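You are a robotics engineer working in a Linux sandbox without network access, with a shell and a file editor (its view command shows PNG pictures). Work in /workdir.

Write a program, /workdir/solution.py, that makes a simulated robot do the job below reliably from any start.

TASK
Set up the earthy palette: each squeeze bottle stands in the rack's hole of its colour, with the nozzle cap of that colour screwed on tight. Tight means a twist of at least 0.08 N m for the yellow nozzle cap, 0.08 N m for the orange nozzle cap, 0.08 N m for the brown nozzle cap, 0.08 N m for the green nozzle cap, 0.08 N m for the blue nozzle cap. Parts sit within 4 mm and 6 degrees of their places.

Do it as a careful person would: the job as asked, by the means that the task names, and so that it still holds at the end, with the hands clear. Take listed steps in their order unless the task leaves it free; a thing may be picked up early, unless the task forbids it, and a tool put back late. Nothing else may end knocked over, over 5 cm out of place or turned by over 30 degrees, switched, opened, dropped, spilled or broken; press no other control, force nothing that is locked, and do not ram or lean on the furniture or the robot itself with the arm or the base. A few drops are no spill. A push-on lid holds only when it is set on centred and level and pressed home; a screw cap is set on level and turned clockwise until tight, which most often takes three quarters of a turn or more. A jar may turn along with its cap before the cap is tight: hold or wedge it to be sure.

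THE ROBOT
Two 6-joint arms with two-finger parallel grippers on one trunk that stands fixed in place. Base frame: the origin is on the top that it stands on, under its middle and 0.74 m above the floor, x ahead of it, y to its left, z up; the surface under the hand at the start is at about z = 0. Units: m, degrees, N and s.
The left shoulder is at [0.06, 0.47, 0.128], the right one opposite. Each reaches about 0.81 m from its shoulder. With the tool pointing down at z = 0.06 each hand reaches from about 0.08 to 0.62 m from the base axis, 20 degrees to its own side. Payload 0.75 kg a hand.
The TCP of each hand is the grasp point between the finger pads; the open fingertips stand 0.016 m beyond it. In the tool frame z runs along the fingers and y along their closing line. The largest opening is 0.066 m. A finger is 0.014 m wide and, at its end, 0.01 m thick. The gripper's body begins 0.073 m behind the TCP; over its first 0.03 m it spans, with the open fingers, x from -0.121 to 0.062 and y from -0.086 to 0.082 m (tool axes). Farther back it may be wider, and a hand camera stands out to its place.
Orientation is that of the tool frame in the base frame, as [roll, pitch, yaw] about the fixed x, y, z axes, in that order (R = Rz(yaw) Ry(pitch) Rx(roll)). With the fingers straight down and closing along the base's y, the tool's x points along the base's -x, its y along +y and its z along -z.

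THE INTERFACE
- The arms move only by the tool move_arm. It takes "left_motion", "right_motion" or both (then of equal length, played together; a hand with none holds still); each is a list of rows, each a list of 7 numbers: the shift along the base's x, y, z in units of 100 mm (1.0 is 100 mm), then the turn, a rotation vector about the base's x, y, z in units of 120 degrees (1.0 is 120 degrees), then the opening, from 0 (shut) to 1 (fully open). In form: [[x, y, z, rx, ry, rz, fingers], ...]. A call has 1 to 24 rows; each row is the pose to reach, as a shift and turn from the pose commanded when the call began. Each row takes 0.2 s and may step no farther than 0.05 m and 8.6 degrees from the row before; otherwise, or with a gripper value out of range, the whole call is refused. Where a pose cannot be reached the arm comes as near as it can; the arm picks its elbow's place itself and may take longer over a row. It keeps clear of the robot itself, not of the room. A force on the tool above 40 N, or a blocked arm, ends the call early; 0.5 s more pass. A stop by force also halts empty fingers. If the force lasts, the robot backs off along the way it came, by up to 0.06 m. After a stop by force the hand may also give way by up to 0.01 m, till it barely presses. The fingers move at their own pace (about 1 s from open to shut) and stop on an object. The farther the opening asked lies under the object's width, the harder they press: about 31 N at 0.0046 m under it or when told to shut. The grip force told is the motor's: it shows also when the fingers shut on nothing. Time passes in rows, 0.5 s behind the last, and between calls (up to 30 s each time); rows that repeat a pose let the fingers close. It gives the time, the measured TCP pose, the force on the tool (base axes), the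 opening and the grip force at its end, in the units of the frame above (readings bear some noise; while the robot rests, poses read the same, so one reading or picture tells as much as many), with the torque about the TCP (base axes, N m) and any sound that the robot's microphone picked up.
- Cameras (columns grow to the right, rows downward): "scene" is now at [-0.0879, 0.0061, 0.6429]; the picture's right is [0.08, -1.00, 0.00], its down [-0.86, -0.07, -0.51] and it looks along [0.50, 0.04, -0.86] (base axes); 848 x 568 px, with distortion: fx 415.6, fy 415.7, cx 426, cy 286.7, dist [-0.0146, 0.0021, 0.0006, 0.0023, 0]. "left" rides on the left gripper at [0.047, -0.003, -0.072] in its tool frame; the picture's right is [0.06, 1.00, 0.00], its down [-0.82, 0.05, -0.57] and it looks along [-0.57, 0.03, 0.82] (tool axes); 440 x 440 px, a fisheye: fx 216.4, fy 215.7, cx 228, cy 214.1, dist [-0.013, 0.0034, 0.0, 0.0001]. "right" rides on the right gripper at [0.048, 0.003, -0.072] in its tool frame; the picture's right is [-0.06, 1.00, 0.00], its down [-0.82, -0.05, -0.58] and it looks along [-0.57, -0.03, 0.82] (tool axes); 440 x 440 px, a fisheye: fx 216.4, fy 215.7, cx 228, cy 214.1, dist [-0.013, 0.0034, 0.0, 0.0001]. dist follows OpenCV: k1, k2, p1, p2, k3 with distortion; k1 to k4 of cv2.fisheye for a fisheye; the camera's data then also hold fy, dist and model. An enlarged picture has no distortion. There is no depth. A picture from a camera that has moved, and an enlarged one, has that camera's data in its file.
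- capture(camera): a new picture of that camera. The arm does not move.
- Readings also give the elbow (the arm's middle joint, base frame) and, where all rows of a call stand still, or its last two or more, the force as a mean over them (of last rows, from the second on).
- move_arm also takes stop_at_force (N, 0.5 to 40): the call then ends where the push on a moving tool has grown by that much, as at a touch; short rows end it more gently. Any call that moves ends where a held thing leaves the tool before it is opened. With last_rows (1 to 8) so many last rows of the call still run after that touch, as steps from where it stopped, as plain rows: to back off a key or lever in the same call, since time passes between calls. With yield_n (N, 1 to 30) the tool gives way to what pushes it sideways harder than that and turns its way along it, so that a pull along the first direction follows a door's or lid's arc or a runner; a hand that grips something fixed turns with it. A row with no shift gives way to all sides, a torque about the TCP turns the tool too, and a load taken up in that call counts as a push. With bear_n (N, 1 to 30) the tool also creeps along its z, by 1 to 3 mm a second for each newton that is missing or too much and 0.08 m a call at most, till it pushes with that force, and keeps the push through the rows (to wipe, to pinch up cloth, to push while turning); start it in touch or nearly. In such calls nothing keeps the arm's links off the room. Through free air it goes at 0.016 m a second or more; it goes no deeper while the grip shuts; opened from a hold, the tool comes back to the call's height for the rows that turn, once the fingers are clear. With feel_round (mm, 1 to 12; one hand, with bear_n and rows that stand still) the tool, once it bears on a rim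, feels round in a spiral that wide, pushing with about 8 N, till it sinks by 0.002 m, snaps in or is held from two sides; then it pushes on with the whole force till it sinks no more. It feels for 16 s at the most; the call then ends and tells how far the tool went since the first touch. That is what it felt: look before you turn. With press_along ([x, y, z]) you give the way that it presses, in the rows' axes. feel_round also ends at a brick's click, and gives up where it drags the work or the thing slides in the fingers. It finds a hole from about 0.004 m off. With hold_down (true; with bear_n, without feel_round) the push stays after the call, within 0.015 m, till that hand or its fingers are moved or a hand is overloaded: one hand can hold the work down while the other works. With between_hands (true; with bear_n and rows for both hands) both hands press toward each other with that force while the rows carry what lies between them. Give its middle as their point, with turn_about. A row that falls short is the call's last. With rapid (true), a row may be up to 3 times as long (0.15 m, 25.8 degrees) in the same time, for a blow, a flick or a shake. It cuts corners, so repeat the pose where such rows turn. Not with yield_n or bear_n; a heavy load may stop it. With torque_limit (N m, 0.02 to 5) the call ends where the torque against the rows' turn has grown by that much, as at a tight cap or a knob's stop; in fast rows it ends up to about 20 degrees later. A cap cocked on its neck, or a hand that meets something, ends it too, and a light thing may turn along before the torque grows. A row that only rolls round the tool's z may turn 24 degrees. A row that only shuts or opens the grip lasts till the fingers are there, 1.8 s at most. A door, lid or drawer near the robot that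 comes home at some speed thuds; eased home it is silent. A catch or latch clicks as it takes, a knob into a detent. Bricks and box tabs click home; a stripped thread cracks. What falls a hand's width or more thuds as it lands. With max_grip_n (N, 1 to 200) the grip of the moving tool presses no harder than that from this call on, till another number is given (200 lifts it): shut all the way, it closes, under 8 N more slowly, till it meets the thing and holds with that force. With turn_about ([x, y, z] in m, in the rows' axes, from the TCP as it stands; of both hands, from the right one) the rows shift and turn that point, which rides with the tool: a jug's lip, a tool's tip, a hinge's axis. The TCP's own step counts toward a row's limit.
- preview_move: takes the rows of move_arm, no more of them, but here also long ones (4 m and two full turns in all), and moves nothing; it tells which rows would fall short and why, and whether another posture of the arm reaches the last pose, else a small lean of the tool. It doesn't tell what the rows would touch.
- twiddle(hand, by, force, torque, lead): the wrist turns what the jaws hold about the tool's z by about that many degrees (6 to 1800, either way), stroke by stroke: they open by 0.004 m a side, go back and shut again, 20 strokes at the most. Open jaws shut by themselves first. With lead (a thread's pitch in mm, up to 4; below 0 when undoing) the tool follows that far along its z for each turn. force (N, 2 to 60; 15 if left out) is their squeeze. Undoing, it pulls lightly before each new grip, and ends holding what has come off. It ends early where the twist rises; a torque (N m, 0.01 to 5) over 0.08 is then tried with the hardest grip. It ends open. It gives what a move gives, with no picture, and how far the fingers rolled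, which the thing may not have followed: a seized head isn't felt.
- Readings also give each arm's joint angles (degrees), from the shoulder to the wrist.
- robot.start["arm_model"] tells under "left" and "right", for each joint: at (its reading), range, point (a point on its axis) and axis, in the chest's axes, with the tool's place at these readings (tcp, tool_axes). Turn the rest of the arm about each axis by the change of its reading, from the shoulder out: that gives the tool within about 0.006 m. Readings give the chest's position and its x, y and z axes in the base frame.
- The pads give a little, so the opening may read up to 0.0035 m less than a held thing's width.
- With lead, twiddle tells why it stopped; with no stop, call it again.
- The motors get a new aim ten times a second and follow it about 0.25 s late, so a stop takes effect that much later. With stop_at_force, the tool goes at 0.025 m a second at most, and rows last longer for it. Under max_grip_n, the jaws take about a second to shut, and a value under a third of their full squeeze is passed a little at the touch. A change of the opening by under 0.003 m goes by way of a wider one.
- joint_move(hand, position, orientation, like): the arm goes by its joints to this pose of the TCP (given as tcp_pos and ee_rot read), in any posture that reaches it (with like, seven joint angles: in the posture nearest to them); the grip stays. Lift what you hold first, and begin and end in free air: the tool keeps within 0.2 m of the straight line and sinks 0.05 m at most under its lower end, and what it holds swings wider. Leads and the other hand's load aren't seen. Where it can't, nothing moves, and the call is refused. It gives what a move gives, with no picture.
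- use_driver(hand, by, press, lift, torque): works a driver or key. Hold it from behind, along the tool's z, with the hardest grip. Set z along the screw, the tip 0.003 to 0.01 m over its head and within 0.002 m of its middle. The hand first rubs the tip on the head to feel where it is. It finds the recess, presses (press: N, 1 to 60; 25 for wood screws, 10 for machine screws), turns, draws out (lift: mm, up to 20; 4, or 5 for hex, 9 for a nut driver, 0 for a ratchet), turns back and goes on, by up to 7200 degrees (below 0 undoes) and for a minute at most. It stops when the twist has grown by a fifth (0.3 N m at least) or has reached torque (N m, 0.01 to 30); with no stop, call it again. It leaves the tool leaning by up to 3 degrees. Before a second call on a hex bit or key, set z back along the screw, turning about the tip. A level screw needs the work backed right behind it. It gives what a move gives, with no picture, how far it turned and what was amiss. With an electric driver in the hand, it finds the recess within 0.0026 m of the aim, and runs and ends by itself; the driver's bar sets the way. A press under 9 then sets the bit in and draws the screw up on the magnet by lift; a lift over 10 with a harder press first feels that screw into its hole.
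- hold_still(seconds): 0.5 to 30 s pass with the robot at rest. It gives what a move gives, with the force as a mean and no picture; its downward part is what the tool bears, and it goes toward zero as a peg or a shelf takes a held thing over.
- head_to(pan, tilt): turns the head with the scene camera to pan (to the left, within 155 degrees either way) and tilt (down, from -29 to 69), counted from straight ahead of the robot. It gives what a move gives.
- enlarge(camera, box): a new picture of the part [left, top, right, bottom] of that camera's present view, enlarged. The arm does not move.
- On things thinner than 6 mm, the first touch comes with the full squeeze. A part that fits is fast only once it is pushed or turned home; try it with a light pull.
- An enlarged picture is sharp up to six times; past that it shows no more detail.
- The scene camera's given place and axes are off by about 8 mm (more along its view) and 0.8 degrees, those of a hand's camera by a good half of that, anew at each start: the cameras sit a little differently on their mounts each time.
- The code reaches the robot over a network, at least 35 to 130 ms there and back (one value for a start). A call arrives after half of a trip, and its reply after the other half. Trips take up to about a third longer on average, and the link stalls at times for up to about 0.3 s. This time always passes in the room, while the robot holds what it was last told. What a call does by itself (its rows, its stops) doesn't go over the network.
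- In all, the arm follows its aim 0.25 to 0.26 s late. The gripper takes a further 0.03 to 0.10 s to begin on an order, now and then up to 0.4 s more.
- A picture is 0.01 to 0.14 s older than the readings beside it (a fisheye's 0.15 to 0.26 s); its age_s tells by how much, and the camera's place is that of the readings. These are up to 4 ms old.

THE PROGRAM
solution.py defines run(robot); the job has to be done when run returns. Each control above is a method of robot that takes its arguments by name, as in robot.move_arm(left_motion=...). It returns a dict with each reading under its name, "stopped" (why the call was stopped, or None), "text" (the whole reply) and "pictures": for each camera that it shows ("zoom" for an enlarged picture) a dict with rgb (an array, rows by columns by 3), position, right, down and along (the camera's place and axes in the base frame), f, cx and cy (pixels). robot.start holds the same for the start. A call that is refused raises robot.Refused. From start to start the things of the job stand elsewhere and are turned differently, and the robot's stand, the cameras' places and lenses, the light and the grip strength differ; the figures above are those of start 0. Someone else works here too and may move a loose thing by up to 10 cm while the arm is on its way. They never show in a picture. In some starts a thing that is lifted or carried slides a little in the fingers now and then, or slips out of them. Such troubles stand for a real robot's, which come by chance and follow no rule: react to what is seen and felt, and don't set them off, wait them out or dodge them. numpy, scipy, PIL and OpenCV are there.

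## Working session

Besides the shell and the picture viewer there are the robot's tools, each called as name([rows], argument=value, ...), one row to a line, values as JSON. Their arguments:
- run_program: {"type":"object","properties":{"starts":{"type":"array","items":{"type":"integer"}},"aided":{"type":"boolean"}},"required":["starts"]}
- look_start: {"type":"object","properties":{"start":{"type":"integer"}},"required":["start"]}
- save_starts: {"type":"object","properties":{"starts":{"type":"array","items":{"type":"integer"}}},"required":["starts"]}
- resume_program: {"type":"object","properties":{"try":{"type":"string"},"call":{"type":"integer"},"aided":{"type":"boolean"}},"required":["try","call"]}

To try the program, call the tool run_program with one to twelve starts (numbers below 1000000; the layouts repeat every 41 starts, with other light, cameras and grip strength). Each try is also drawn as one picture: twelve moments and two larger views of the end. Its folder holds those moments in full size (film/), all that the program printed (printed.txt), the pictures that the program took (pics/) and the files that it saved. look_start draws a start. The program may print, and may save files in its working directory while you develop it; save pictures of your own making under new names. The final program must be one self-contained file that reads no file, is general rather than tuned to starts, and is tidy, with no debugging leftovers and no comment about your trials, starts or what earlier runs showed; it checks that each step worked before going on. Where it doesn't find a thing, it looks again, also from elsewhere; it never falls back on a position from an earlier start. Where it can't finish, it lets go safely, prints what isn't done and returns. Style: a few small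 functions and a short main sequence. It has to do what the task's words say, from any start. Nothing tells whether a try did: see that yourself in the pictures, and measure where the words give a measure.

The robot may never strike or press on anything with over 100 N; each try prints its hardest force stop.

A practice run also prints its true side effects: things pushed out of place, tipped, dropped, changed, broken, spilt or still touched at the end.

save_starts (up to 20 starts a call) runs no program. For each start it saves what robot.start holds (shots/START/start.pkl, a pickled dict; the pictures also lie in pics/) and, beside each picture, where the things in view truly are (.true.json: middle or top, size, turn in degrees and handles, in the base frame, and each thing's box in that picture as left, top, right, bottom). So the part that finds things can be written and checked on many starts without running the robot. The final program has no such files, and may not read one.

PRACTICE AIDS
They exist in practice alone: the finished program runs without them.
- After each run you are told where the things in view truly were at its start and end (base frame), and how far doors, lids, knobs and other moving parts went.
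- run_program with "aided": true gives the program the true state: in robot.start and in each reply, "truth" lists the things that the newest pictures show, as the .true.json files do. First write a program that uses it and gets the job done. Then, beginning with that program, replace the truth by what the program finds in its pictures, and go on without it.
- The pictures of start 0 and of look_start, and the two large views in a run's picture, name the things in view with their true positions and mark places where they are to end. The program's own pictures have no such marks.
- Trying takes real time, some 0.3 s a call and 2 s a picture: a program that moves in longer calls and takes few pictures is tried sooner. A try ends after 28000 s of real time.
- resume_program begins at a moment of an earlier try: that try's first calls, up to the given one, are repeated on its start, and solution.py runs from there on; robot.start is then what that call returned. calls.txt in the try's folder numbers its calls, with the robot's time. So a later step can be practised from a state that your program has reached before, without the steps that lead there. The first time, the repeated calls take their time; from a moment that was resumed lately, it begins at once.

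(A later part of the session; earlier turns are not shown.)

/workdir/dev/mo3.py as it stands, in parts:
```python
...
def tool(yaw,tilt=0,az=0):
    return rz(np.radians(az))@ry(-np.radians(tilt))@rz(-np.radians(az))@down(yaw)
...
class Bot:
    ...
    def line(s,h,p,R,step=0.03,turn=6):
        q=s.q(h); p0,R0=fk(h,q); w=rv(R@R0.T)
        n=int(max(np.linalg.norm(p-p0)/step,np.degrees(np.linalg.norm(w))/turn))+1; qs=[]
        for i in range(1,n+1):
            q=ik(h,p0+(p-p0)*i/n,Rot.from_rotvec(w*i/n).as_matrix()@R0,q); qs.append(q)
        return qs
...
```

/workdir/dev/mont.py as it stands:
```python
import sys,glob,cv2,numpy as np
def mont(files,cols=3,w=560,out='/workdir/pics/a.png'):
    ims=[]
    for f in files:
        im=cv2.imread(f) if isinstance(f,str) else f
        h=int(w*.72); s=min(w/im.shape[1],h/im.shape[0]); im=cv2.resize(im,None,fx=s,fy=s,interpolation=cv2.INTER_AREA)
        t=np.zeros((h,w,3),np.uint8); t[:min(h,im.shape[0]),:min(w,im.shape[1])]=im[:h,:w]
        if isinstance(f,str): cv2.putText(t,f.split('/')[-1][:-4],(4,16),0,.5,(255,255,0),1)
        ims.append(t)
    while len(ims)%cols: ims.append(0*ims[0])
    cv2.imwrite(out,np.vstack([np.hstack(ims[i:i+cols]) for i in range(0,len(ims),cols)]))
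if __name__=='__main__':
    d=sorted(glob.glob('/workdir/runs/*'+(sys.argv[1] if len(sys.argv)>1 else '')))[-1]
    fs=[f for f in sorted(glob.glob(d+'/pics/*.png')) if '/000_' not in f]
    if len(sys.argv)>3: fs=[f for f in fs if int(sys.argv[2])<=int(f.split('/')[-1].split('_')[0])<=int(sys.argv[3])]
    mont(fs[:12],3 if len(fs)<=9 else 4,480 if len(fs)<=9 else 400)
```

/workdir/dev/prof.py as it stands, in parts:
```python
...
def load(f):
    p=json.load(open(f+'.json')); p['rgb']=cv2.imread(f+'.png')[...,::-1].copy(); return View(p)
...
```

```bash
cd /workdir
cat > dev/p1.py <<'EOF'
"""Set up the earthy palette: every bottle into its hole, then every cap screwed on tight.

Lengths are in metres, angles in degrees. A pose is a 4x4 matrix in the base frame; most
functions take stacks of them. A bottle's or cap's pose has its origin at the foot, z along the axis.
"""
from collections import namedtuple

import cv2
import numpy as np
from numpy.linalg import inv, norm
from scipy.optimize import least_squares, linear_sum_assignment
from scipy.spatial.transform import Rotation

X, Y, Z = range(3)
UP = np.array([0.0, 0.0, 1.0])

# Profile: (height, radius) corners. Pinch: height at which it is held.
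Shape = namedtuple("Shape", "name profile radius length pinch")
BOTTLE = Shape("bottle", np.array([[0, 0], [0, 17.5], [2.5, 20], [74, 20], [86, 10.5], [102, 10.5], [102, 0]]) / 1000,
               0.020, 0.102, 0.056)
CAP = Shape("cap", np.array([[0, 0], [0, 14], [18, 14], [18, 6.5], [46, 2], [46, 0]]) / 1000, 0.014, 0.046, 0.012)

BOARD = np.array([0.74, 0.31, 0.014])
RACK = np.array([0.33, 0.082, 0.034])
LEAFLET, LEAFLET_LEAN = np.array([0.42, 0.28]), 20
HOLES_X, HOLE_Y, HOLE_RADIUS, HOLE_DEPTH, LABEL_Y = 0.064 * np.arange(-2, 3), 0.007, 0.0207, 0.026, -0.029


class Setback(Exception):
    """A step did not work out; the scene has to be looked at anew."""


# ---------------------------------------------------------------- geometry

def shift(x=0.0, y=0.0, z=0.0):
    offset = np.stack(np.broadcast_arrays(x, y, z), -1)
    pose = np.zeros(offset.shape[:-1] + (4, 4)) + np.eye(4)
    pose[..., :3, 3] = offset
    return pose


def turn(axis, angle):
    i, j, angle = (axis + 1) % 3, (axis + 2) % 3, np.radians(angle)
    pose = np.zeros(angle.shape + (4, 4)) + np.eye(4)
    pose[..., i, i] = pose[..., j, j] = np.cos(angle)
    pose[..., j, i], pose[..., i, j] = np.sin(angle), -np.sin(angle)
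    return pose


def nudge(step):
    """The pose made of a shift and a rotation vector."""
    pose = shift(*step[:3])
    pose[:3, :3] = Rotation.from_rotvec(step[3:], degrees=True).as_matrix()
    return pose


def step_between(start, end):
    """Shift and rotation vector, in base axes, that lead from one pose to another."""
    rotation = Rotation.from_matrix(end[..., :3, :3] @ start[..., :3, :3].swapaxes(-1, -2))
    return np.concatenate([place(end) - place(start), rotation.as_rotvec(degrees=True)], -1)


def place(pose):
    return pose[..., :3, 3]


def carry(pose, points):
    return points @ pose[..., :3, :3].swapaxes(-1, -2) + pose[..., None, :3, 3]


def unit(vectors):
    return vectors / (norm(vectors, axis=-1, keepdims=True) + 1e-12)


def heading(vector):
    return np.degrees(np.arctan2(vector[..., 1], vector[..., 0]))


def tilt_of(pose):
    return np.degrees(np.arccos(np.clip(pose[..., 2, 2], -1, 1)))


def grid(*ranges):
    """Every combination of the values, as one flat array for each range."""
    return [values.ravel() for values in np.meshgrid(*ranges, indexing="ij")]


# ---------------------------------------------------------------- kinematics

SIDES = {"left": 1, "right": -1}
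UPPER_ARM, FOREARM, HAND, PINCH = np.array([0.06, 0.0, 0.3]), 0.3, 0.1997, 0.008
# Joints: waist, shoulder, elbow, forearm roll, wrist pitch, wrist twist.
LIMITS = np.array([[-130, -70, 24, -140, 15, -168], [130, 65, 170, 140, 120, 168]])
FRICTION = np.array([0.13, 1.0, 0.42, 0.16, 0.22, 0.17])  # how far each joint trails its command


def shoulder_of(side):
    return np.array([0.06, 0.47 * SIDES[side], 0.128])


def links(side, joints):
    """Poses of the upper arm, the forearm and the tool."""
    waist, shoulder, elbow, roll, pitch, twist = np.moveaxis(joints, -1, 0)
    upper = shift(*shoulder_of(side)) @ turn(Z, waist) @ turn(Y, shoulder)
    fore = upper @ shift(*UPPER_ARM) @ turn(Y, elbow - 90)
    wrist = fore @ shift(FOREARM) @ turn(X, roll) @ turn(Y, pitch) @ turn(X, twist)
    return upper, fore, wrist @ turn(Y, 90) @ shift(z=HAND)


def tool_at(side, joints):
    return links(side, joints)[2]


def joints_for(side, tool):
    """Joint angles for a tool pose; NaN where it is out of reach."""
    wrist = place(tool @ shift(z=-HAND)) - shoulder_of(side)
    reach, upper, kink = norm(wrist, axis=-1), norm(UPPER_ARM), np.arctan2(UPPER_ARM[0], UPPER_ARM[2])
    with np.errstate(invalid="ignore"):
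        opening = np.arccos((upper ** 2 + reach ** 2 - FOREARM ** 2) / (2 * upper * reach))
        shoulder = np.degrees(np.arccos(wrist[..., 2] / reach) - opening - kink)
        elbow = np.degrees(np.arccos((reach ** 2 - upper ** 2 - FOREARM ** 2) / (2 * upper * FOREARM)) + kink)
        rest = turn(Y, 90 - shoulder - elbow) @ turn(Z, -heading(wrist)) @ tool @ turn(Y, -90)
        hand = np.degrees([np.arctan2(rest[..., 1, 0], -rest[..., 2, 0]), np.arccos(rest[..., 0, 0]),
                           np.arctan2(rest[..., 0, 1], rest[..., 0, 2])])
    return np.stack([heading(wrist), shoulder, elbow, *hand], -1)


def hand_pose(point, yaw, tilt=0.0):
    """The tool pinching at a point with its closing line level, leaning about that line."""
    return shift(*np.moveaxis(point, -1, 0)) @ turn(Z, yaw) @ turn(Y, np.add(tilt, 180)) @ shift(z=-PINCH)


def hand_balls(width):
    """The hand as balls (x, y, z, radius) in the tool frame."""
    balls = [(-0.088, 0, -0.113, 0.038), (-0.05, 0, -0.125, 0.025), (0.05, 0, -0.081, 0.018),
             (0, 0, -0.145, 0.04), (0, 0, -0.2, 0.045)]
    balls += [(x, y, -0.092, 0.026) for x in (-0.018, 0.012) for y in np.linspace(-0.064, 0.064, 5)]
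    for z, half, radius in ((14, 7, 2), (9, 9, 3), (2, 12, 4.5), (-8, 15, 7), (-22, 20, 10), (-40, 26, 13), (-58, 30, 14)):
        balls += [(x * (half - radius) / 1000, y * (width / 2 + radius / 1000), z / 1000, radius / 1000)
                  for x in (-1, 1) for y in (-1, 1)]
    return np.array(balls)


def thing_balls(shape, pose):
    heights = np.arange(0.008, shape.length, 0.009)
    radii = np.interp(heights, *shape.profile[1:-1].T)
    return np.c_[carry(pose, np.outer(heights, UP)), radii]


def moved_balls(pose, balls):
    centres = carry(pose, balls[:, :3])
    return np.concatenate([centres, np.broadcast_to(balls[:, 3:], centres.shape[:-1] + (1,))], -1)


UPPER_BALLS = np.array([(0, 0, z, 0.04) for z in (0.12, 0.18, 0.24, 0.3)] + [(*UPPER_ARM, 0.06)])
FORE_BALLS = np.array([(x, 0, 0, 0.05) for x in np.arange(0.05, FOREARM, 0.05)])


EOF
cat > dev/p2.py <<'EOF'
# ---------------------------------------------------------------- pictures and edges

class View:
    """A picture together with the pose and lens of its camera."""

    def __init__(self, picture):
        self.rgb = np.asarray(picture["rgb"], np.float32)
        self.tones = np.log(self.rgb + 10)
        self.pose = shift(*picture["position"])
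        self.pose[:3, :3] = Rotation.from_matrix(np.array([picture[k] for k in ("right", "down", "along")]).T).as_matrix()
        self.focal = np.array([picture["f"], picture.get("fy", picture["f"])])
        self.centre = np.array([picture["cx"], picture["cy"]])
        self.size = np.array(self.rgb.shape[1::-1])
        self.fisheye, self.lens = picture.get("model") == "fisheye", picture.get("dist", np.zeros(4))
        self.blockers = np.zeros((0, 4))

    def project(self, points, pose=None):
        local = carry(inv(self.pose if pose is None else pose), points)
        flat = local[..., :2] / np.maximum(local[..., 2:], 1e-3)
        square = (flat ** 2).sum(-1, keepdims=True)
        if self.fisheye:
            angle = np.arctan(np.sqrt(square))
            flat = unit(flat) * angle * np.polyval([*self.lens[::-1], 1], angle ** 2)
        else:
            skew = np.array([self.lens[3], self.lens[2]])
            flat = flat * (np.polyval([self.lens[1], self.lens[0], 1], square) + 2 * (flat @ skew)[..., None]) + square * skew
        return flat * self.focal + self.centre

    def sees(self, points):
        """Whether points lie in the picture and behind none of the blocking balls."""
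        pixels, rays, balls = self.project(points), points - place(self.pose), self.blockers[:, :3] - place(self.pose)
        along = np.clip(unit(rays) @ balls.T, 0, norm(rays, axis=1)[:, None])
        hidden = norm(along[..., None] * unit(rays)[:, None] - balls, axis=-1) < self.blockers[:, 3] + 0.003
        lit = not self.fisheye or norm(pixels - self.centre, axis=1) < 0.48 * self.size[0]
        return ((pixels > 4) & (pixels < self.size - 5)).all(1) & ~hidden.any(1) & lit


def sample(image, pixels):
    """Image values at a 2-D array of pixel positions."""
    return cv2.remap(image, pixels.astype(np.float32), None, cv2.INTER_LINEAR, borderMode=cv2.BORDER_REPLICATE)


def find_edges(view, image, outline, reach):
    """The strongest edge across each outline point: its pixel, its normal and whether there is one."""
    pixels = view.project(outline[:, :3])
    along = unit(view.project(outline[:, :3] + 1e-4 * outline[:, 3:]) - pixels)
    across, steps = along[:, ::-1] * [1, -1], np.arange(-reach - 1.5, reach + 1.6, 0.5)
    lines = pixels[:, None] + steps[:, None] * across[:, None]
    profile = sum(sample(image, lines + side * along[:, None]) for side in (-1, 0, 1)) / 3
    slope, steps = norm(profile[:, 4:] - profile[:, :-4], axis=-1), steps[2:-2]
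    best = np.clip((slope * np.exp(-0.5 * (steps / reach) ** 2)).argmax(1), 1, len(steps) - 2)
    before, peak, after = (slope[np.arange(len(best)), best + k] for k in (-1, 0, 1))
    offset = steps[best] + 0.5 * np.clip((before - after) / (2 * (before - 2 * peak + after) - 1e-6), -1, 1)
    return pixels + offset[:, None] * across, across, (peak > 0.08) & (peak >= before) & (peak >= after)


Fit = namedtuple("Fit", "pose share points pixels normals")


def fit_outline(view, outline_of, pose, spread, reaches, axes=None, image=None):
    """Move a pose until its outline lies on the picture's edges.

    outline_of(eye) gives points and tangents in the thing's own frame; spread is how far the pose may
    be off, along and about the given axes. The fit's share is the part of the outline that is matched.
    """
    axes = pose if axes is None else axes
    start, step = inv(axes) @ pose, np.zeros(6)
    for reach in reaches:
        outline = outline_of(place(inv(pose) @ view.pose))
        outline = outline[view.sees(carry(pose, outline[:, :3]))]
        if len(outline) < 20:
            return Fit(pose, 0.0, *np.zeros((3, 0, 3)))
        seen = np.c_[carry(pose, outline[:, :3]), outline[:, 3:] @ pose[:3, :3].T]
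        pixels, normals, found = find_edges(view, view.tones if image is None else image, seen, reach)
        points, pixels, normals = outline[found, :3], pixels[found], normals[found]

        def misses(trial):
            return ((view.project(carry(axes @ nudge(trial * spread) @ start, points)) - pixels) * normals).sum(1)

        scale = max(reach / 4, 0.5)
        step = least_squares(lambda trial: np.r_[np.arcsinh(3 * misses(trial) / scale) / 3, trial], step, max_nfev=15).x
        pose = axes @ nudge(step * spread) @ start
    good = np.abs(misses(step)) < reach / 2
    return Fit(pose, good.sum() / len(outline), points[good], pixels[good], normals[good])


def rectangle(width, depth, x=0.0, y=0.0, pitch=0.008):
    """Points and tangents round a rectangle."""
    rows = [(x + t, y + side * depth / 2, 0, 1, 0, 0) for side in (-1, 1) for t in np.arange(pitch / 2, width, pitch) - width / 2]
    rows += [(x + side * width / 2, y + t, 0, 0, 1, 0) for side in (-1, 1) for t in np.arange(pitch / 2, depth, pitch) - depth / 2]
    return np.array(rows)


def circle(radius, x=0.0, y=0.0, z=0.0, count=24):
    angle = np.arange(count) * 2 * np.pi / count
    cos, sin = np.cos(angle), np.sin(angle)
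    return np.c_[x + radius * cos, y + radius * sin, z + 0 * cos, -sin, cos, 0 * cos]


RACK_OUTLINE = np.vstack([rectangle(*RACK[:2])] + [circle(HOLE_RADIUS, x, HOLE_Y) for x in HOLES_X]
                         + [rectangle(0.046, 0.018, x, LABEL_Y, 0.006) for x in HOLES_X])
BOARD_OUTLINE = rectangle(*BOARD[:2], pitch=0.01)
LEAFLET_OUTLINE = rectangle(*LEAFLET, y=LEAFLET[1] / 2)


def flatten(view, image, plane, half, cell):
    """The image as it lies on a plane, in a square about the plane's origin."""
    ticks = cell * np.arange(-round(half / cell), round(half / cell) + 1)
    x, y = np.meshgrid(ticks, ticks)
    return sample(image, view.project(carry(plane, np.stack([x, y, 0 * x], -1))))


def search_plane(view, outline, plane, reach, yaws, cell=0.003):
    """The pose within a plane at which a flat outline lies best along the picture's edges."""
    half = round(norm(outline[:, :2], axis=1).max() / cell) + 1
    flat = cv2.GaussianBlur(flatten(view, view.tones, plane, reach + half * cell, cell), None, 0.7)
    down, right = np.gradient(flat, axis=(0, 1))
    doubled = ((right + 1j * down) ** 2).sum(-1) / ((right ** 2 + down ** 2).sum(-1) + 0.004)
    field = cv2.GaussianBlur(np.dstack([doubled.real, doubled.imag]).astype(np.float32), None, 0.8)
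    results = []
    for yaw in yaws:
        spots = np.round(carry(turn(Z, yaw), outline[:, :3]) / cell).astype(int) + half
        angles = 2 * np.radians(heading(outline[:, 3:]) + yaw + 90)
        template = np.zeros((2 * half + 1, 2 * half + 1, 2), np.float32)
        template[spots[:, 1], spots[:, 0]] = np.c_[np.cos(angles), np.sin(angles)]
        scores = cv2.matchTemplate(field, template, cv2.TM_CCORR)
        _, score, _, spot = cv2.minMaxLoc(scores)
        results.append((score, yaw, *((np.array(spot) - len(scores) // 2) * cell)))
    _, yaw, x, y = max(results)
    return plane @ shift(x, y) @ turn(Z, yaw)


FREE = np.array([0.02, 0.02, 0.02, 4, 4, 4])
FLAT = np.array([0.02, 0.02, 1e-5, 1e-3, 1e-3, 4])


def find_flat(view, outline, plane, reach, yaws, spread):
    guess = search_plane(view, outline, plane, reach, yaws)
    return fit_outline(view, lambda eye: outline, guess, spread, (6, 4, 2, 1.5))


EOF
cat > dev/build.py <<'EOF'
import glob
open('/workdir/dev/main.py','w').write(''.join(open(f).read() for f in sorted(glob.glob('/workdir/dev/p[0-9].py'))).rstrip()+'\n')
EOF
cat > dev/util.py <<'EOF'
import json,glob,pickle,time,cv2,numpy as np
from main import *
from mont import mont
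np.set_printoptions(precision=2,suppress=True,linewidth=200)
def shot(n):
    T={}
    for f in glob.glob(f'/workdir/shots/{n}/pics/*.true.json'):
        for t in json.load(open(f))['things']: T[t['name']]=t
    return pickle.load(open(f'/workdir/shots/{n}/start.pkl','rb')),T
def loadpic(f):
    p=json.load(open(f+'.json')); p['rgb']=cv2.imread(f+'.png')[...,::-1].copy(); return p
def draw(v,*pts,z=1,gamma=1):
    im=cv2.resize((255*(v.rgb[...,::-1]/255)**gamma).astype(np.uint8),None,fx=z,fy=z,interpolation=cv2.INTER_CUBIC)
    for P,c in zip(pts,[(255,255,0),(255,0,255),(0,255,0),(0,0,255)]*9):
        for q in (v.project(P[:,:3]) if P.shape[1]>2 else P):
            if np.isfinite(q).all() and abs(q).max()<5000: cv2.circle(im,(int(round((q[0]+.5)*z-.5)),int(round((q[1]+.5)*z-.5))),1,c,-1)
    return im
def true_top(t): return shift(*t['centre'][:2],t['centre'][2]+t['size'][2]/2)@turn(Z,t['yaw'])
EOF
cat > dev/t1.py <<'EOF'
from util import *
ims=[]
for n in range(30):
    st,T=shot(n); v=View(st['pictures']['scene']); t0=time.time()
    r=find_flat(v,RACK_OUTLINE,shift(.3,0,.048),.28,np.arange(0,360,2.5),FREE)
    t1=time.time()-t0
    tr=true_top(T['paint bottle rack'])
    b=find_flat(v,BOARD_OUTLINE,shift(.3,0,.014)@turn(Z,-90),.15,np.arange(-8,8.1,1),FREE)
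    print(n,'%.1f'%t1,'%.2f'%r.share,step_between(tr,r.pose)*[1e3,1e3,1e3,1,1,1],'%.2f'%b.share,step_between(true_top(T['bottle work board']),b.pose)*[1e3,1e3,1e3,1,1,1] if 'bottle work board' in T else '')
EOF
cd dev && python build.py && python t1.py
```

```text
0 2.4 0.73 [-3.01 11.43 10.32  1.08  0.42  0.22] 0.68 [ 0.98 18.68  0.97  1.01 -0.52  0.17]
1 2.5 0.73 [ 5.18 10.33 -3.69  0.45 -1.09  0.75] 0.89 [ 6.05 10.63 -4.79  0.49 -0.28  0.83]
2 2.5 0.78 [-0.11  5.7  -2.31  0.87  0.08  0.2 ] 0.79 [ 0.88  6.49 -3.91  0.52  0.14  0.43]
3 2.6 0.79 [-5.69  5.32  0.22  0.84 -0.44 -0.02] 0.84 [-5.07  5.28 -0.8   0.62 -0.05  0.35]
4 2.1 0.75 [-9.36  5.01 17.57 -0.84 -1.13  0.  ] 0.83 [-8.84  3.79 16.58 -0.71 -0.43  0.31]
5 2.7 0.74 [ 1.32  6.27 13.16  0.18 -1.41  0.83] 0.82 [ 2.43  6.21 12.17  0.39 -0.48  1.02]
6 2.3 0.75 [-25.96   2.59  -5.11   0.28   1.44  -0.56] 0.84 [-29.2    2.13  -4.75   0.44   0.54  -0.52]
7 2.2 0.77 [ 4.95 -6.31  2.65 -0.07 -0.4  -0.45] 0.74 [ 5.07 -6.78  1.   -0.02 -0.41 -0.52]
8 2.1 0.80 [-8.37  0.13 -1.2  -0.22  0.57 -0.3 ] 0.72 [-11.19  -0.89  -3.31   0.08  -0.56  -0.19]
9 2.4 0.74 [ -0.11   8.44 -12.05   0.24   0.57  -0.21] 0.81 [-7.12  3.1  -5.46  0.33  1.09 -0.15]
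10 2.6 0.80 [-11.33  -2.27  15.68   0.42   0.05   0.7 ] 0.65 [ -6.94 -10.03   5.13   0.34  -1.47   0.63]
11 2.1 0.74 [-7.44  4.44 13.7  -0.18  0.19  0.46] 0.88 [-7.32  4.1  12.6  -0.2   0.27  0.46]
12 2.3 0.74 [ -0.13 -12.32  -0.3   -0.85  -0.11   0.02] 0.74 [ -1.91 -16.24   0.05  -0.16  -0.29   0.68]
13 2.0 0.80 [ 5.42 -7.43 -6.77  0.36 -0.08 -0.33] 0.84 [ 5.59 -7.41 -7.24  0.23 -0.1  -0.43]
14 2.4 0.79 [ 2.13  8.37 -5.99  0.64 -0.28  0.75] 0.64 [ 2.11 11.39 -7.27  0.04 -0.88  0.41]
15 2.5 0.75 [-13.02   6.21   5.5   -0.21   0.21   0.67] 0.80 [-12.99   5.81   4.44  -0.14   0.36   0.68]
16 2.5 0.77 [  1.19   9.35 -13.24   0.11  -0.84  -0.21] 0.61 [-6.99  0.59 -3.1   0.45  0.4  -0.85]
17 2.0 0.81 [ 0.89  0.21 -9.53  0.46  0.14  0.37] 0.82 [-6.1  -4.11 -2.14  0.48  0.11  0.38]
18 2.2 0.77 [ -8.79 -16.29   0.82  -0.41   0.11  -0.19] 0.80 [ -8.65 -16.96  -0.18  -0.51   0.22   0.04]
19 2.4 0.80 [-4.41 11.69  9.31  1.5   0.03  0.65] 0.81 [-2.1  13.29  4.1   1.03 -0.18  0.48]
20 2.1 0.79 [-0.84 -3.61 -7.25 -0.17 -0.11 -0.25] 0.69 
21 2.7 0.73 [-13.29   5.24  -3.95   0.64   0.04  -0.19] 0.78 [-16.26   5.2   -4.26   0.71  -0.86   0.11]
22 2.6 0.81 [ 1.9   5.93  7.05  0.16 -0.34  0.69] 0.91 [ 1.99  5.85  6.57  0.14 -0.32  0.68]
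23 2.3 0.84 [ 9.83 -0.47  2.35  0.1  -0.44 -0.36] 0.90 [10.76 -0.84  2.23 -0.   -0.61 -0.19]
24 2.1 0.78 [-1.71 -6.84  9.62 -0.02 -0.4   0.02] 0.89 [-1.58 -7.02  9.11  0.   -0.23  0.04]
25 1.9 0.82 [-0.75  1.46 -0.3  -0.04 -0.1   0.1 ] 0.77 [-0.25  2.53 -1.51 -0.08 -0.3  -0.2 ]
26 2.2 0.79 [-5.12  2.75 -3.92 -0.11  0.01  1.  ] 0.80 [-7.21  2.61 -5.5  -0.13 -1.13  0.31]
27 2.3 0.75 [ 3.11 10.7  -4.89  0.6  -0.19  0.22] 0.83 [ 2.91 10.97 -5.59  0.69  0.43  0.32]
28 2.3 0.79 [ -0.04  -3.55 -12.7    0.52   0.5    0.63] 0.73 [ -3.33  -2.8  -13.04   0.39  -0.4    0.15]
29 2.3 0.81 [ 3.18  3.48 10.78 -0.1  -1.29  0.43] 0.89 [ 4.26  3.12 10.28  0.11 -1.07 -0.03]
```

```bash
cd /workdir/dev && cat > p3.py <<'EOF'
# ---------------------------------------------------------------- bottles and caps in pictures

def round_outline(shape, eye):
    """The rims and flanks of a bottle or cap that show as edges from a point of view."""
    heights, radii = shape.profile.T
    rise, flare = np.diff(heights), np.diff(radii)
    rows = []

    def facing(face, angle):
        return rise[face] * (np.cos(angle) * eye[0] + np.sin(angle) * eye[1] - radii[face]) > flare[face] * (eye[2] - heights[face])

    for corner in range(1, len(radii) - 1):
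        rim = circle(radii[corner], z=heights[corner], count=int(4000 * radii[corner]))
        below, above = (facing(face, np.radians(heading(rim))) for face in (corner - 1, corner))
        rows.append(rim[(below != above) | (below & (shape is BOTTLE and corner == 4))])
    for face in np.flatnonzero(rise):
        cos = (radii[face] + flare[face] / rise[face] * (eye[2] - heights[face])) / norm(eye[:2])
        for angle in np.radians(heading(eye)) + np.arccos(cos) * np.array([-1, 1]) if abs(cos) < 1 else ():
            start = np.array([radii[face] * np.cos(angle), radii[face] * np.sin(angle), heights[face]])
            line = np.array([flare[face] * np.cos(angle), flare[face] * np.sin(angle), rise[face]])
            parts = np.linspace(0, 1, int(norm(line) / 0.0015) + 2)[1:-1, None]
            rows.append(np.c_[start + parts * line, unit(line) + 0 * parts])
    rows = np.vstack(rows)
    rays = rows[:, None, :3] + np.arange(0.002, 0.1, 0.002)[:, None] * unit(eye - rows[:, None, :3])
    inside = norm(rays[..., :2], axis=-1) < np.interp(rays[..., 2], heights[1:-1], radii[1:-1], 0, 0) - 0.0002
    return rows[~inside.any(1)]


EOF
python build.py; cat > t2.py <<'EOF'
from util import *
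import main
st,T=shot(14); d='/workdir/runs/019_start14/pics/'
v=View(loadpic(d+'017_scene')); r=find_flat(v,RACK_OUTLINE,shift(.3,0,.048),.28,np.arange(0,360,2.5),FREE)
C=true_top(T['paint bottle rack'])@inv(r.pose); v.pose=C@v.pose
lf=T['palette leaflet']; print(lf)
def ray(v,uv): 
    s=least_squares(lambda a:v.project(carry(v.pose,np.array([[a[0],a[1],1.]])))[0]-uv,[0,0]).x; return v.pose[:3,:3]@[*s,1]
cv2.imwrite('/workdir/pics/b.png',cv2.resize(v.rgb[60:290,310:620,::-1].astype(np.uint8),None,fx=3,fy=3))
for L,lean in ((.297,26),(.28,20),(.275,15)):
    o=rectangle(.42,L,y=L/2); P=shift(lf['centre'][0]-.0965,lf['centre'][1],0)@turn(Z,-90)@turn(X,90-lean)
    f=fit_outline(v,lambda e:o,P,np.array([.01,.01,.001,5,.01,2]),(8,6,4,2,1.5),axes=shift(*place(P))@turn(Z,-90)); print(L,f.share,place(f.pose),90-tilt_of(f.pose),carry(f.pose,np.array([[0,L,0]]))*1000)
def lying(t): 
    return shift(*t['centre'])
ims=[]
for name,pic,shape,yaw,tilt in (('yellow squeeze bottle','019',BOTTLE,90,90),('blue squeeze bottle','019',BOTTLE,90,90),('orange squeeze bottle','019',BOTTLE,0,0),('blue nozzle cap','018',CAP,-90,90),('green nozzle cap','018',CAP,-100,113),('brown nozzle cap','018',CAP,-75,113)):
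    v=View(loadpic(d+pic+'_zoom')); v.pose=C@v.pose; t=T[name]
    best=max((fit_outline(v,lambda e:round_outline(shape,e),shift(*t['centre'])@turn(Z,yaw+dy)@turn(Y,tilt)@shift(z=-shape.length/2),np.array([.003,.003,.002,3,3,10]),(12,8,5,3,2,2),axes=shift(*t['centre'])) for dy in (-10,0,10)),key=lambda f:f.share)
    c=place(best.pose@shift(z=shape.length/2)); print(name,best.share,(c-t['centre'])*1000,tilt_of(best.pose),heading(best.pose[:3,2]),t['yaw'])
    im=draw(v,carry(best.pose,round_outline(shape,place(inv(best.pose)@v.pose))[:,:3]),z=3,gamma=.7); u=(v.project(c[None])[0]*3).astype(int); w=560 if shape is BOTTLE else 300
    ims.append(im[max(0,u[1]-int(w*.72)):u[1]+int(w*.72),max(0,u[0]-w):u[0]+w])
mont(ims,3,560)
EOF
python t2.py
```

```text
{'name': 'palette leaflet', 'centre': [0.627, 0.048, 0.133], 'size': [0.42, 0.193, 0.265], 'yaw': -90.0, 'tilt': 0, 'foot_top_z': [0.0, 0.265], 'box': [56, 231, 315, 404]}
0.297 0.6404494382022472 [ 0.54  0.05 -0.  ] 28.14885383939292 [[675.6   49.58 261.46]]
0.28 0.6149425287356322 [0.53 0.05 0.  ] 28.323626171268828 [[667.5   49.59 247.55]]
0.275 0.6453488372093024 [0.53 0.05 0.  ] 28.752339641887176 [[665.8   49.64 243.61]]
yellow squeeze bottle 0.7288888888888889 [-2.22  0.05 -1.14] 90.12831548683653 88.61920410953319 179.0
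blue squeeze bottle 0.6977777777777778 [-2.14 -0.77 -1.13] 90.31974403644652 90.66534142648804 1.0
orange squeeze bottle 0.5701754385964912 [-2.04 -1.22 -1.05] 1.4593175992798018 30.031347731295337 -173.0
blue nozzle cap 0.5357142857142857 [ 1.73 -0.34 -0.33] 86.74158801561275 -93.36241902313614 -1.0
green nozzle cap 0.6306306306306306 [ 2.42 -0.59 -0.77] 110.72013171299396 -108.09256800194713 -164.0
brown nozzle cap 0.5894736842105263 [ 1.43 -0.07 -0.22] 113.99827772386175 -77.33632450387081 74.0
```

View /workdir/pics/a.png

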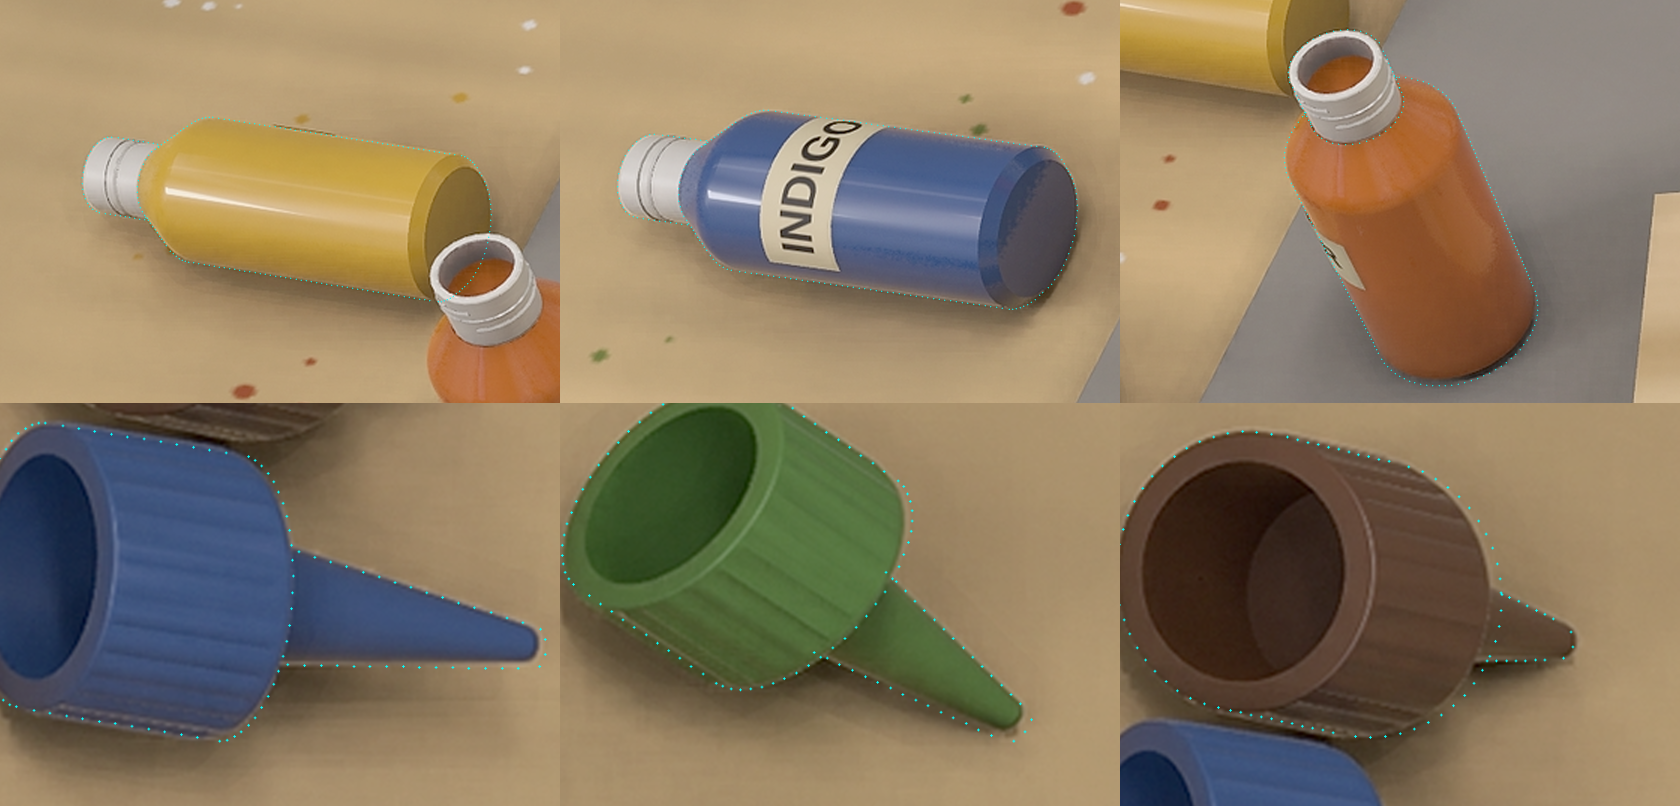

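```bash
cd /workdir/dev && sed -i 's/np.array(\[0.42, 0.28\]), 20/np.array([0.42, 0.3]), 28/' p1.py && python build.py && cat > t3.py <<'EOF'
from util import *
COL=['yellow','orange','brown','green','blue']
def sil(v,shape,pose):
    m=np.zeros(v.rgb.shape[:2],np.uint8); pr=shape.profile[1:-1]
    if shape is BOTTLE: pr=pr[:4]
    rings=[v.project(carry(pose,circle(r,z=h)[:,:3])) for h,r in pr]
    for a,b in zip(rings,rings[1:]): cv2.fillConvexPoly(m,cv2.convexHull((np.vstack([a,b])*16).astype(np.int32)),1,shift=4)
    return m
D=[]
for n in range(30):
    st,T=shot(n); v=View(st['pictures']['scene']); tr=true_top(T['paint bottle rack'])
    r=find_flat(v,RACK_OUTLINE,tr,.05,[0],FREE); v.pose=tr@inv(r.pose)@v.pose
    bd=true_top(T['bottle work board']) if 'bottle work board' in T else None
    if bd is None: continue
    x,y=grid(np.linspace(-.35,.35,60),np.linspace(-.14,.14,30)); b=sample(v.rgb,v.project(carry(bd,np.c_[x,y,0*x]))[None])[0]; grey=np.median(b,0)
    x,y=grid(np.linspace(.05,.55,50),np.linspace(-.5,.5,60)); P=np.c_[x,y,0*x]; l=carry(inv(bd),P); k=((abs(l[:,0])>.39)|(abs(l[:,1])>.18))
    w=sample(v.rgb,v.project(P[k])[None])[0]
    d={'grey':grey,'board':b,'table':w}
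    for k,t in T.items():
        if ('squeeze' in k or 'nozzle' in k) and t['tilt']==0:
            s=BOTTLE if 'squeeze' in k else CAP; m=cv2.erode(sil(v,s,shift(*t['centre'])@shift(z=-s.length/2)),np.ones((3,3)))
            d[k]=v.rgb[m>0]
    D.append(d); print(n,grey,np.median(w,0),*[np.median(d[c+' nozzle cap'],0).astype(int) for c in COL if c+' nozzle cap' in d]) if n<12 else 0
pickle.dump(D,open('cols.pkl','wb'))
im=np.full((900,1600,3),255,np.uint8)
C={'board':(128,128,128),'table':(200,200,0),'yellow':(0,200,220),'orange':(0,110,255),'brown':(20,40,90),'green':(0,160,0),'blue':(255,0,0)}
for key in C:
  for d in D:
    for k,p in d.items():
        if k.split()[0]==key:
            p=p[np.random.permutation(len(p))[:150]]; L=np.log(p+6)-np.log(d['grey']+6); u=L[:,0]-L[:,1]; w=L[:,1]-L[:,2]
            for a,b,c in zip(u,w,L.max(1)):
                cv2.circle(im,(int(350+a*350),int(600-b*330)),1,C[key],-1); cv2.circle(im,(int(1100+(a+b)*230),int(350-c*250)),1,C[key],-1)
cv2.line(im,(350,0),(350,900),0);cv2.line(im,(0,600),(800,600),0)
cv2.imwrite('/workdir/pics/a.png',im)
EOF
python t3.py
```

```text
0 [107.95  96.78  81.93] [164.57 130.82  80.85] [151 104  27] [147  68  23] [55 33 20] [52 71 26] [31 42 61]
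1 [124.98 108.44  91.89] [183.91 143.08  89.19] [175 121  36] [147  64  21] [93 63 48] [47 63 25] [36 46 73]
2 [102.94  95.24  85.35] [156.98 127.91  83.7 ] [155 115  35] [159  81  42] [54 32 20] [56 82 36] [47 57 89]
3 [153.29 130.67 112.11] [227.62 172.16 109.68] [181 123  32] [174  75  25] [66 88 37] [57 64 96]
4 [143.34 122.55  99.14] [197.07 148.81  88.94] [163  72  23] [77 44 25] [70 92 36] [48 57 85]
5 [126.49 117.21 101.99] [169.34 137.87  86.  ] [167 124  37] [138  70  26] [79 53 36] [ 78 108  53] [ 67  80 109]
6 [122.78 117.01 109.74] [181.43 155.4  108.32] [147  73  28] [85 61 49] [ 69 101  49] [39 56 95]
7 [89.69 84.   71.26] [139.61 114.    69.48] [120  87  22] [117  56  18] [68 50 38] [46 69 26] [47 58 80]
8 [127.34 113.98  95.12] [186.79 148.41  89.95] [111  52  20] [56 74 29] [37 49 71]
9 [116.11 101.18  86.26] [178.66 139.55  86.  ] [150 104  28] [164  77  27] [70 43 29] [68 92 37] [69 71 99]
10 [100.49  86.86  69.19] [147.25 110.    63.36] [161 115  36] [119  52  14] [53 29 13] [49 66 25] [28 39 59]
11 [133.63 117.23 100.84] [207.98 162.98 105.47] [173  78  26] [73 45 30] [67 89 35] [43 55 87]
```

View /workdir/pics/a.png

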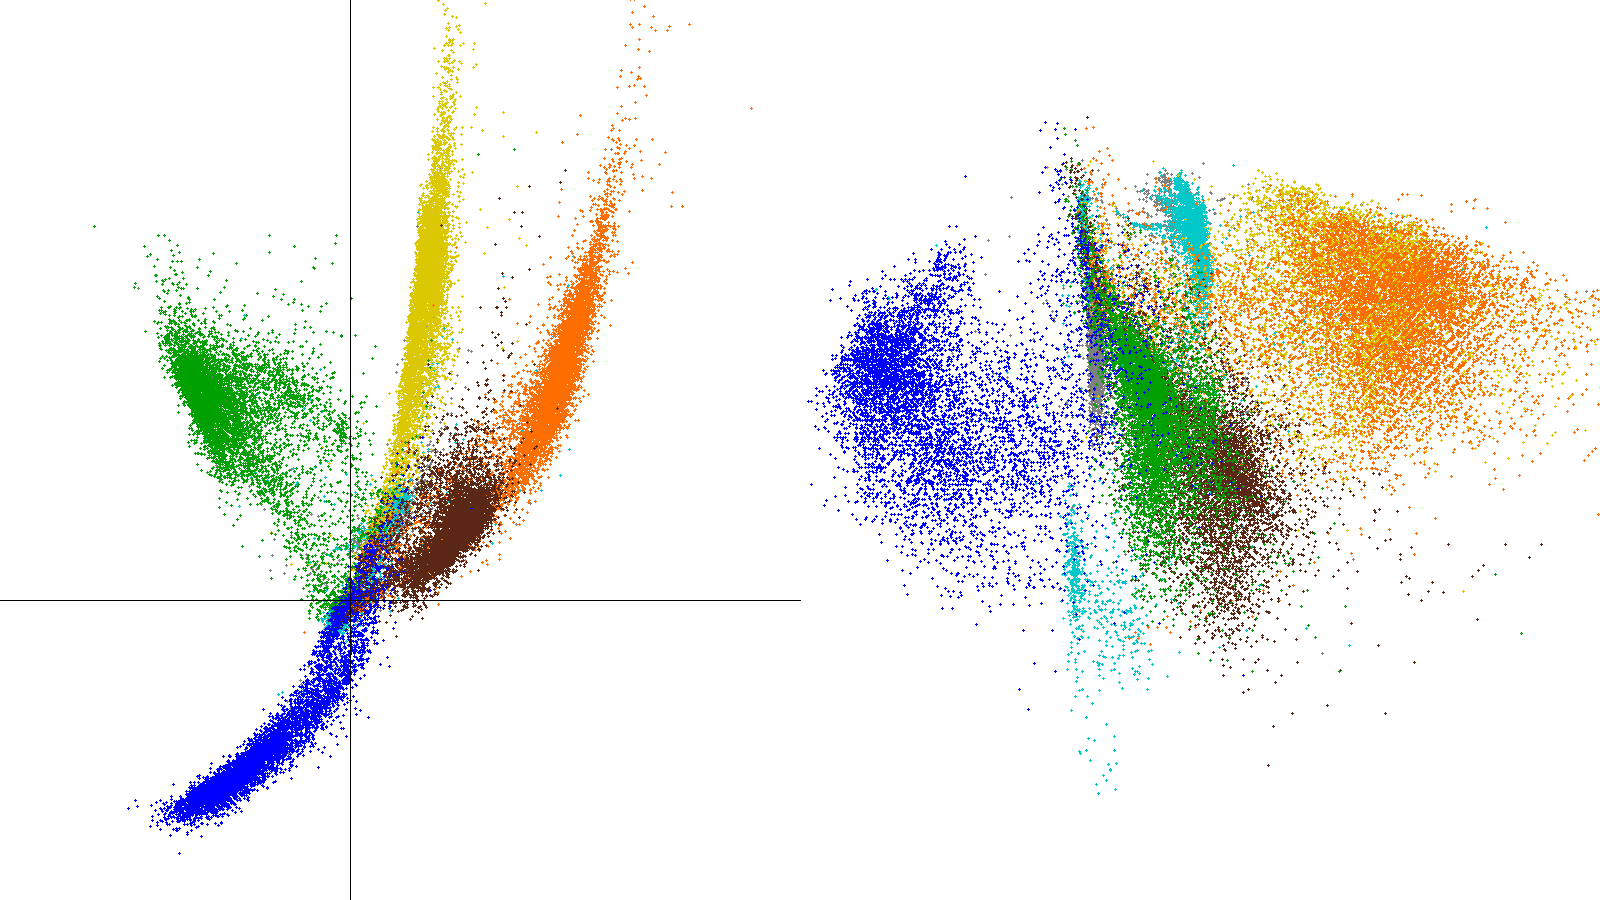

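```bash
cd /workdir/dev && cat > t4.py <<'EOF'
from util import *
import sys
TINTS={'yellow':[(.19,.7),(.22,1.0),(.27,1.4)],'orange':[(.52,.5),(.62,.75),(.72,1.15)],'brown':[(.22,.08),(.33,.22),(.38,.42)],'green':[(-.2,.4),(-.42,.62)],'blue':[(-.1,-.25),(-.33,-.52)],'plain':[(0,0),(.06,.12),(.13,.28),(.17,.4)]}
C={'plain':(128,128,128),'yellow':(0,220,240),'orange':(0,110,255),'brown':(20,40,90),'green':(0,160,0),'blue':(255,0,0)}
def cls(v,grey):
    L=np.log(cv2.GaussianBlur(v.rgb,None,.7)+6)-np.log(grey+6); f=np.dstack([L[...,0]-L[...,1],L[...,1]-L[...,2]])
    d=np.array([np.min([norm((f-p)*[2,1],axis=-1) for p in ps],0) for ps in TINTS.values()])
    return np.array([C[k] for k in TINTS],np.uint8)[d.argmin(0)]
ims=[]
d='/workdir/runs/019_start14/pics/'
for f,ref,box in ((d+'017_scene',d+'017_scene',(500,560,340,380)),(d+'018_zoom',d+'017_scene',(500,560,340,380)),(d+'003_zoom',d+'002_right',(180,240,220,280)),('/workdir/runs/018_start15/pics/062_right','/workdir/runs/018_start15/pics/062_right',(150,220,30,70)),('/workdir/runs/018_start15/pics/063_zoom','/workdir/runs/018_start15/pics/000_scene',(300,500,345,365)),(d+'008_zoom',d+'007_left',(120,160,90,160))):
    v=View(loadpic(f)); g=np.median(View(loadpic(ref)).rgb[box[2]:box[3],box[0]:box[1]].reshape(-1,3),0); print(g)
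    ims+=[v.rgb[...,::-1].astype(np.uint8),cls(v,g)]
mont(ims,4,400)
EOF
python t4.py
```

```text
[111. 103.  97.]
[111. 103.  97.]
[144. 135. 124.]
[121. 105.  86.]
[129. 114.  97.]
[160. 147. 131.]
```

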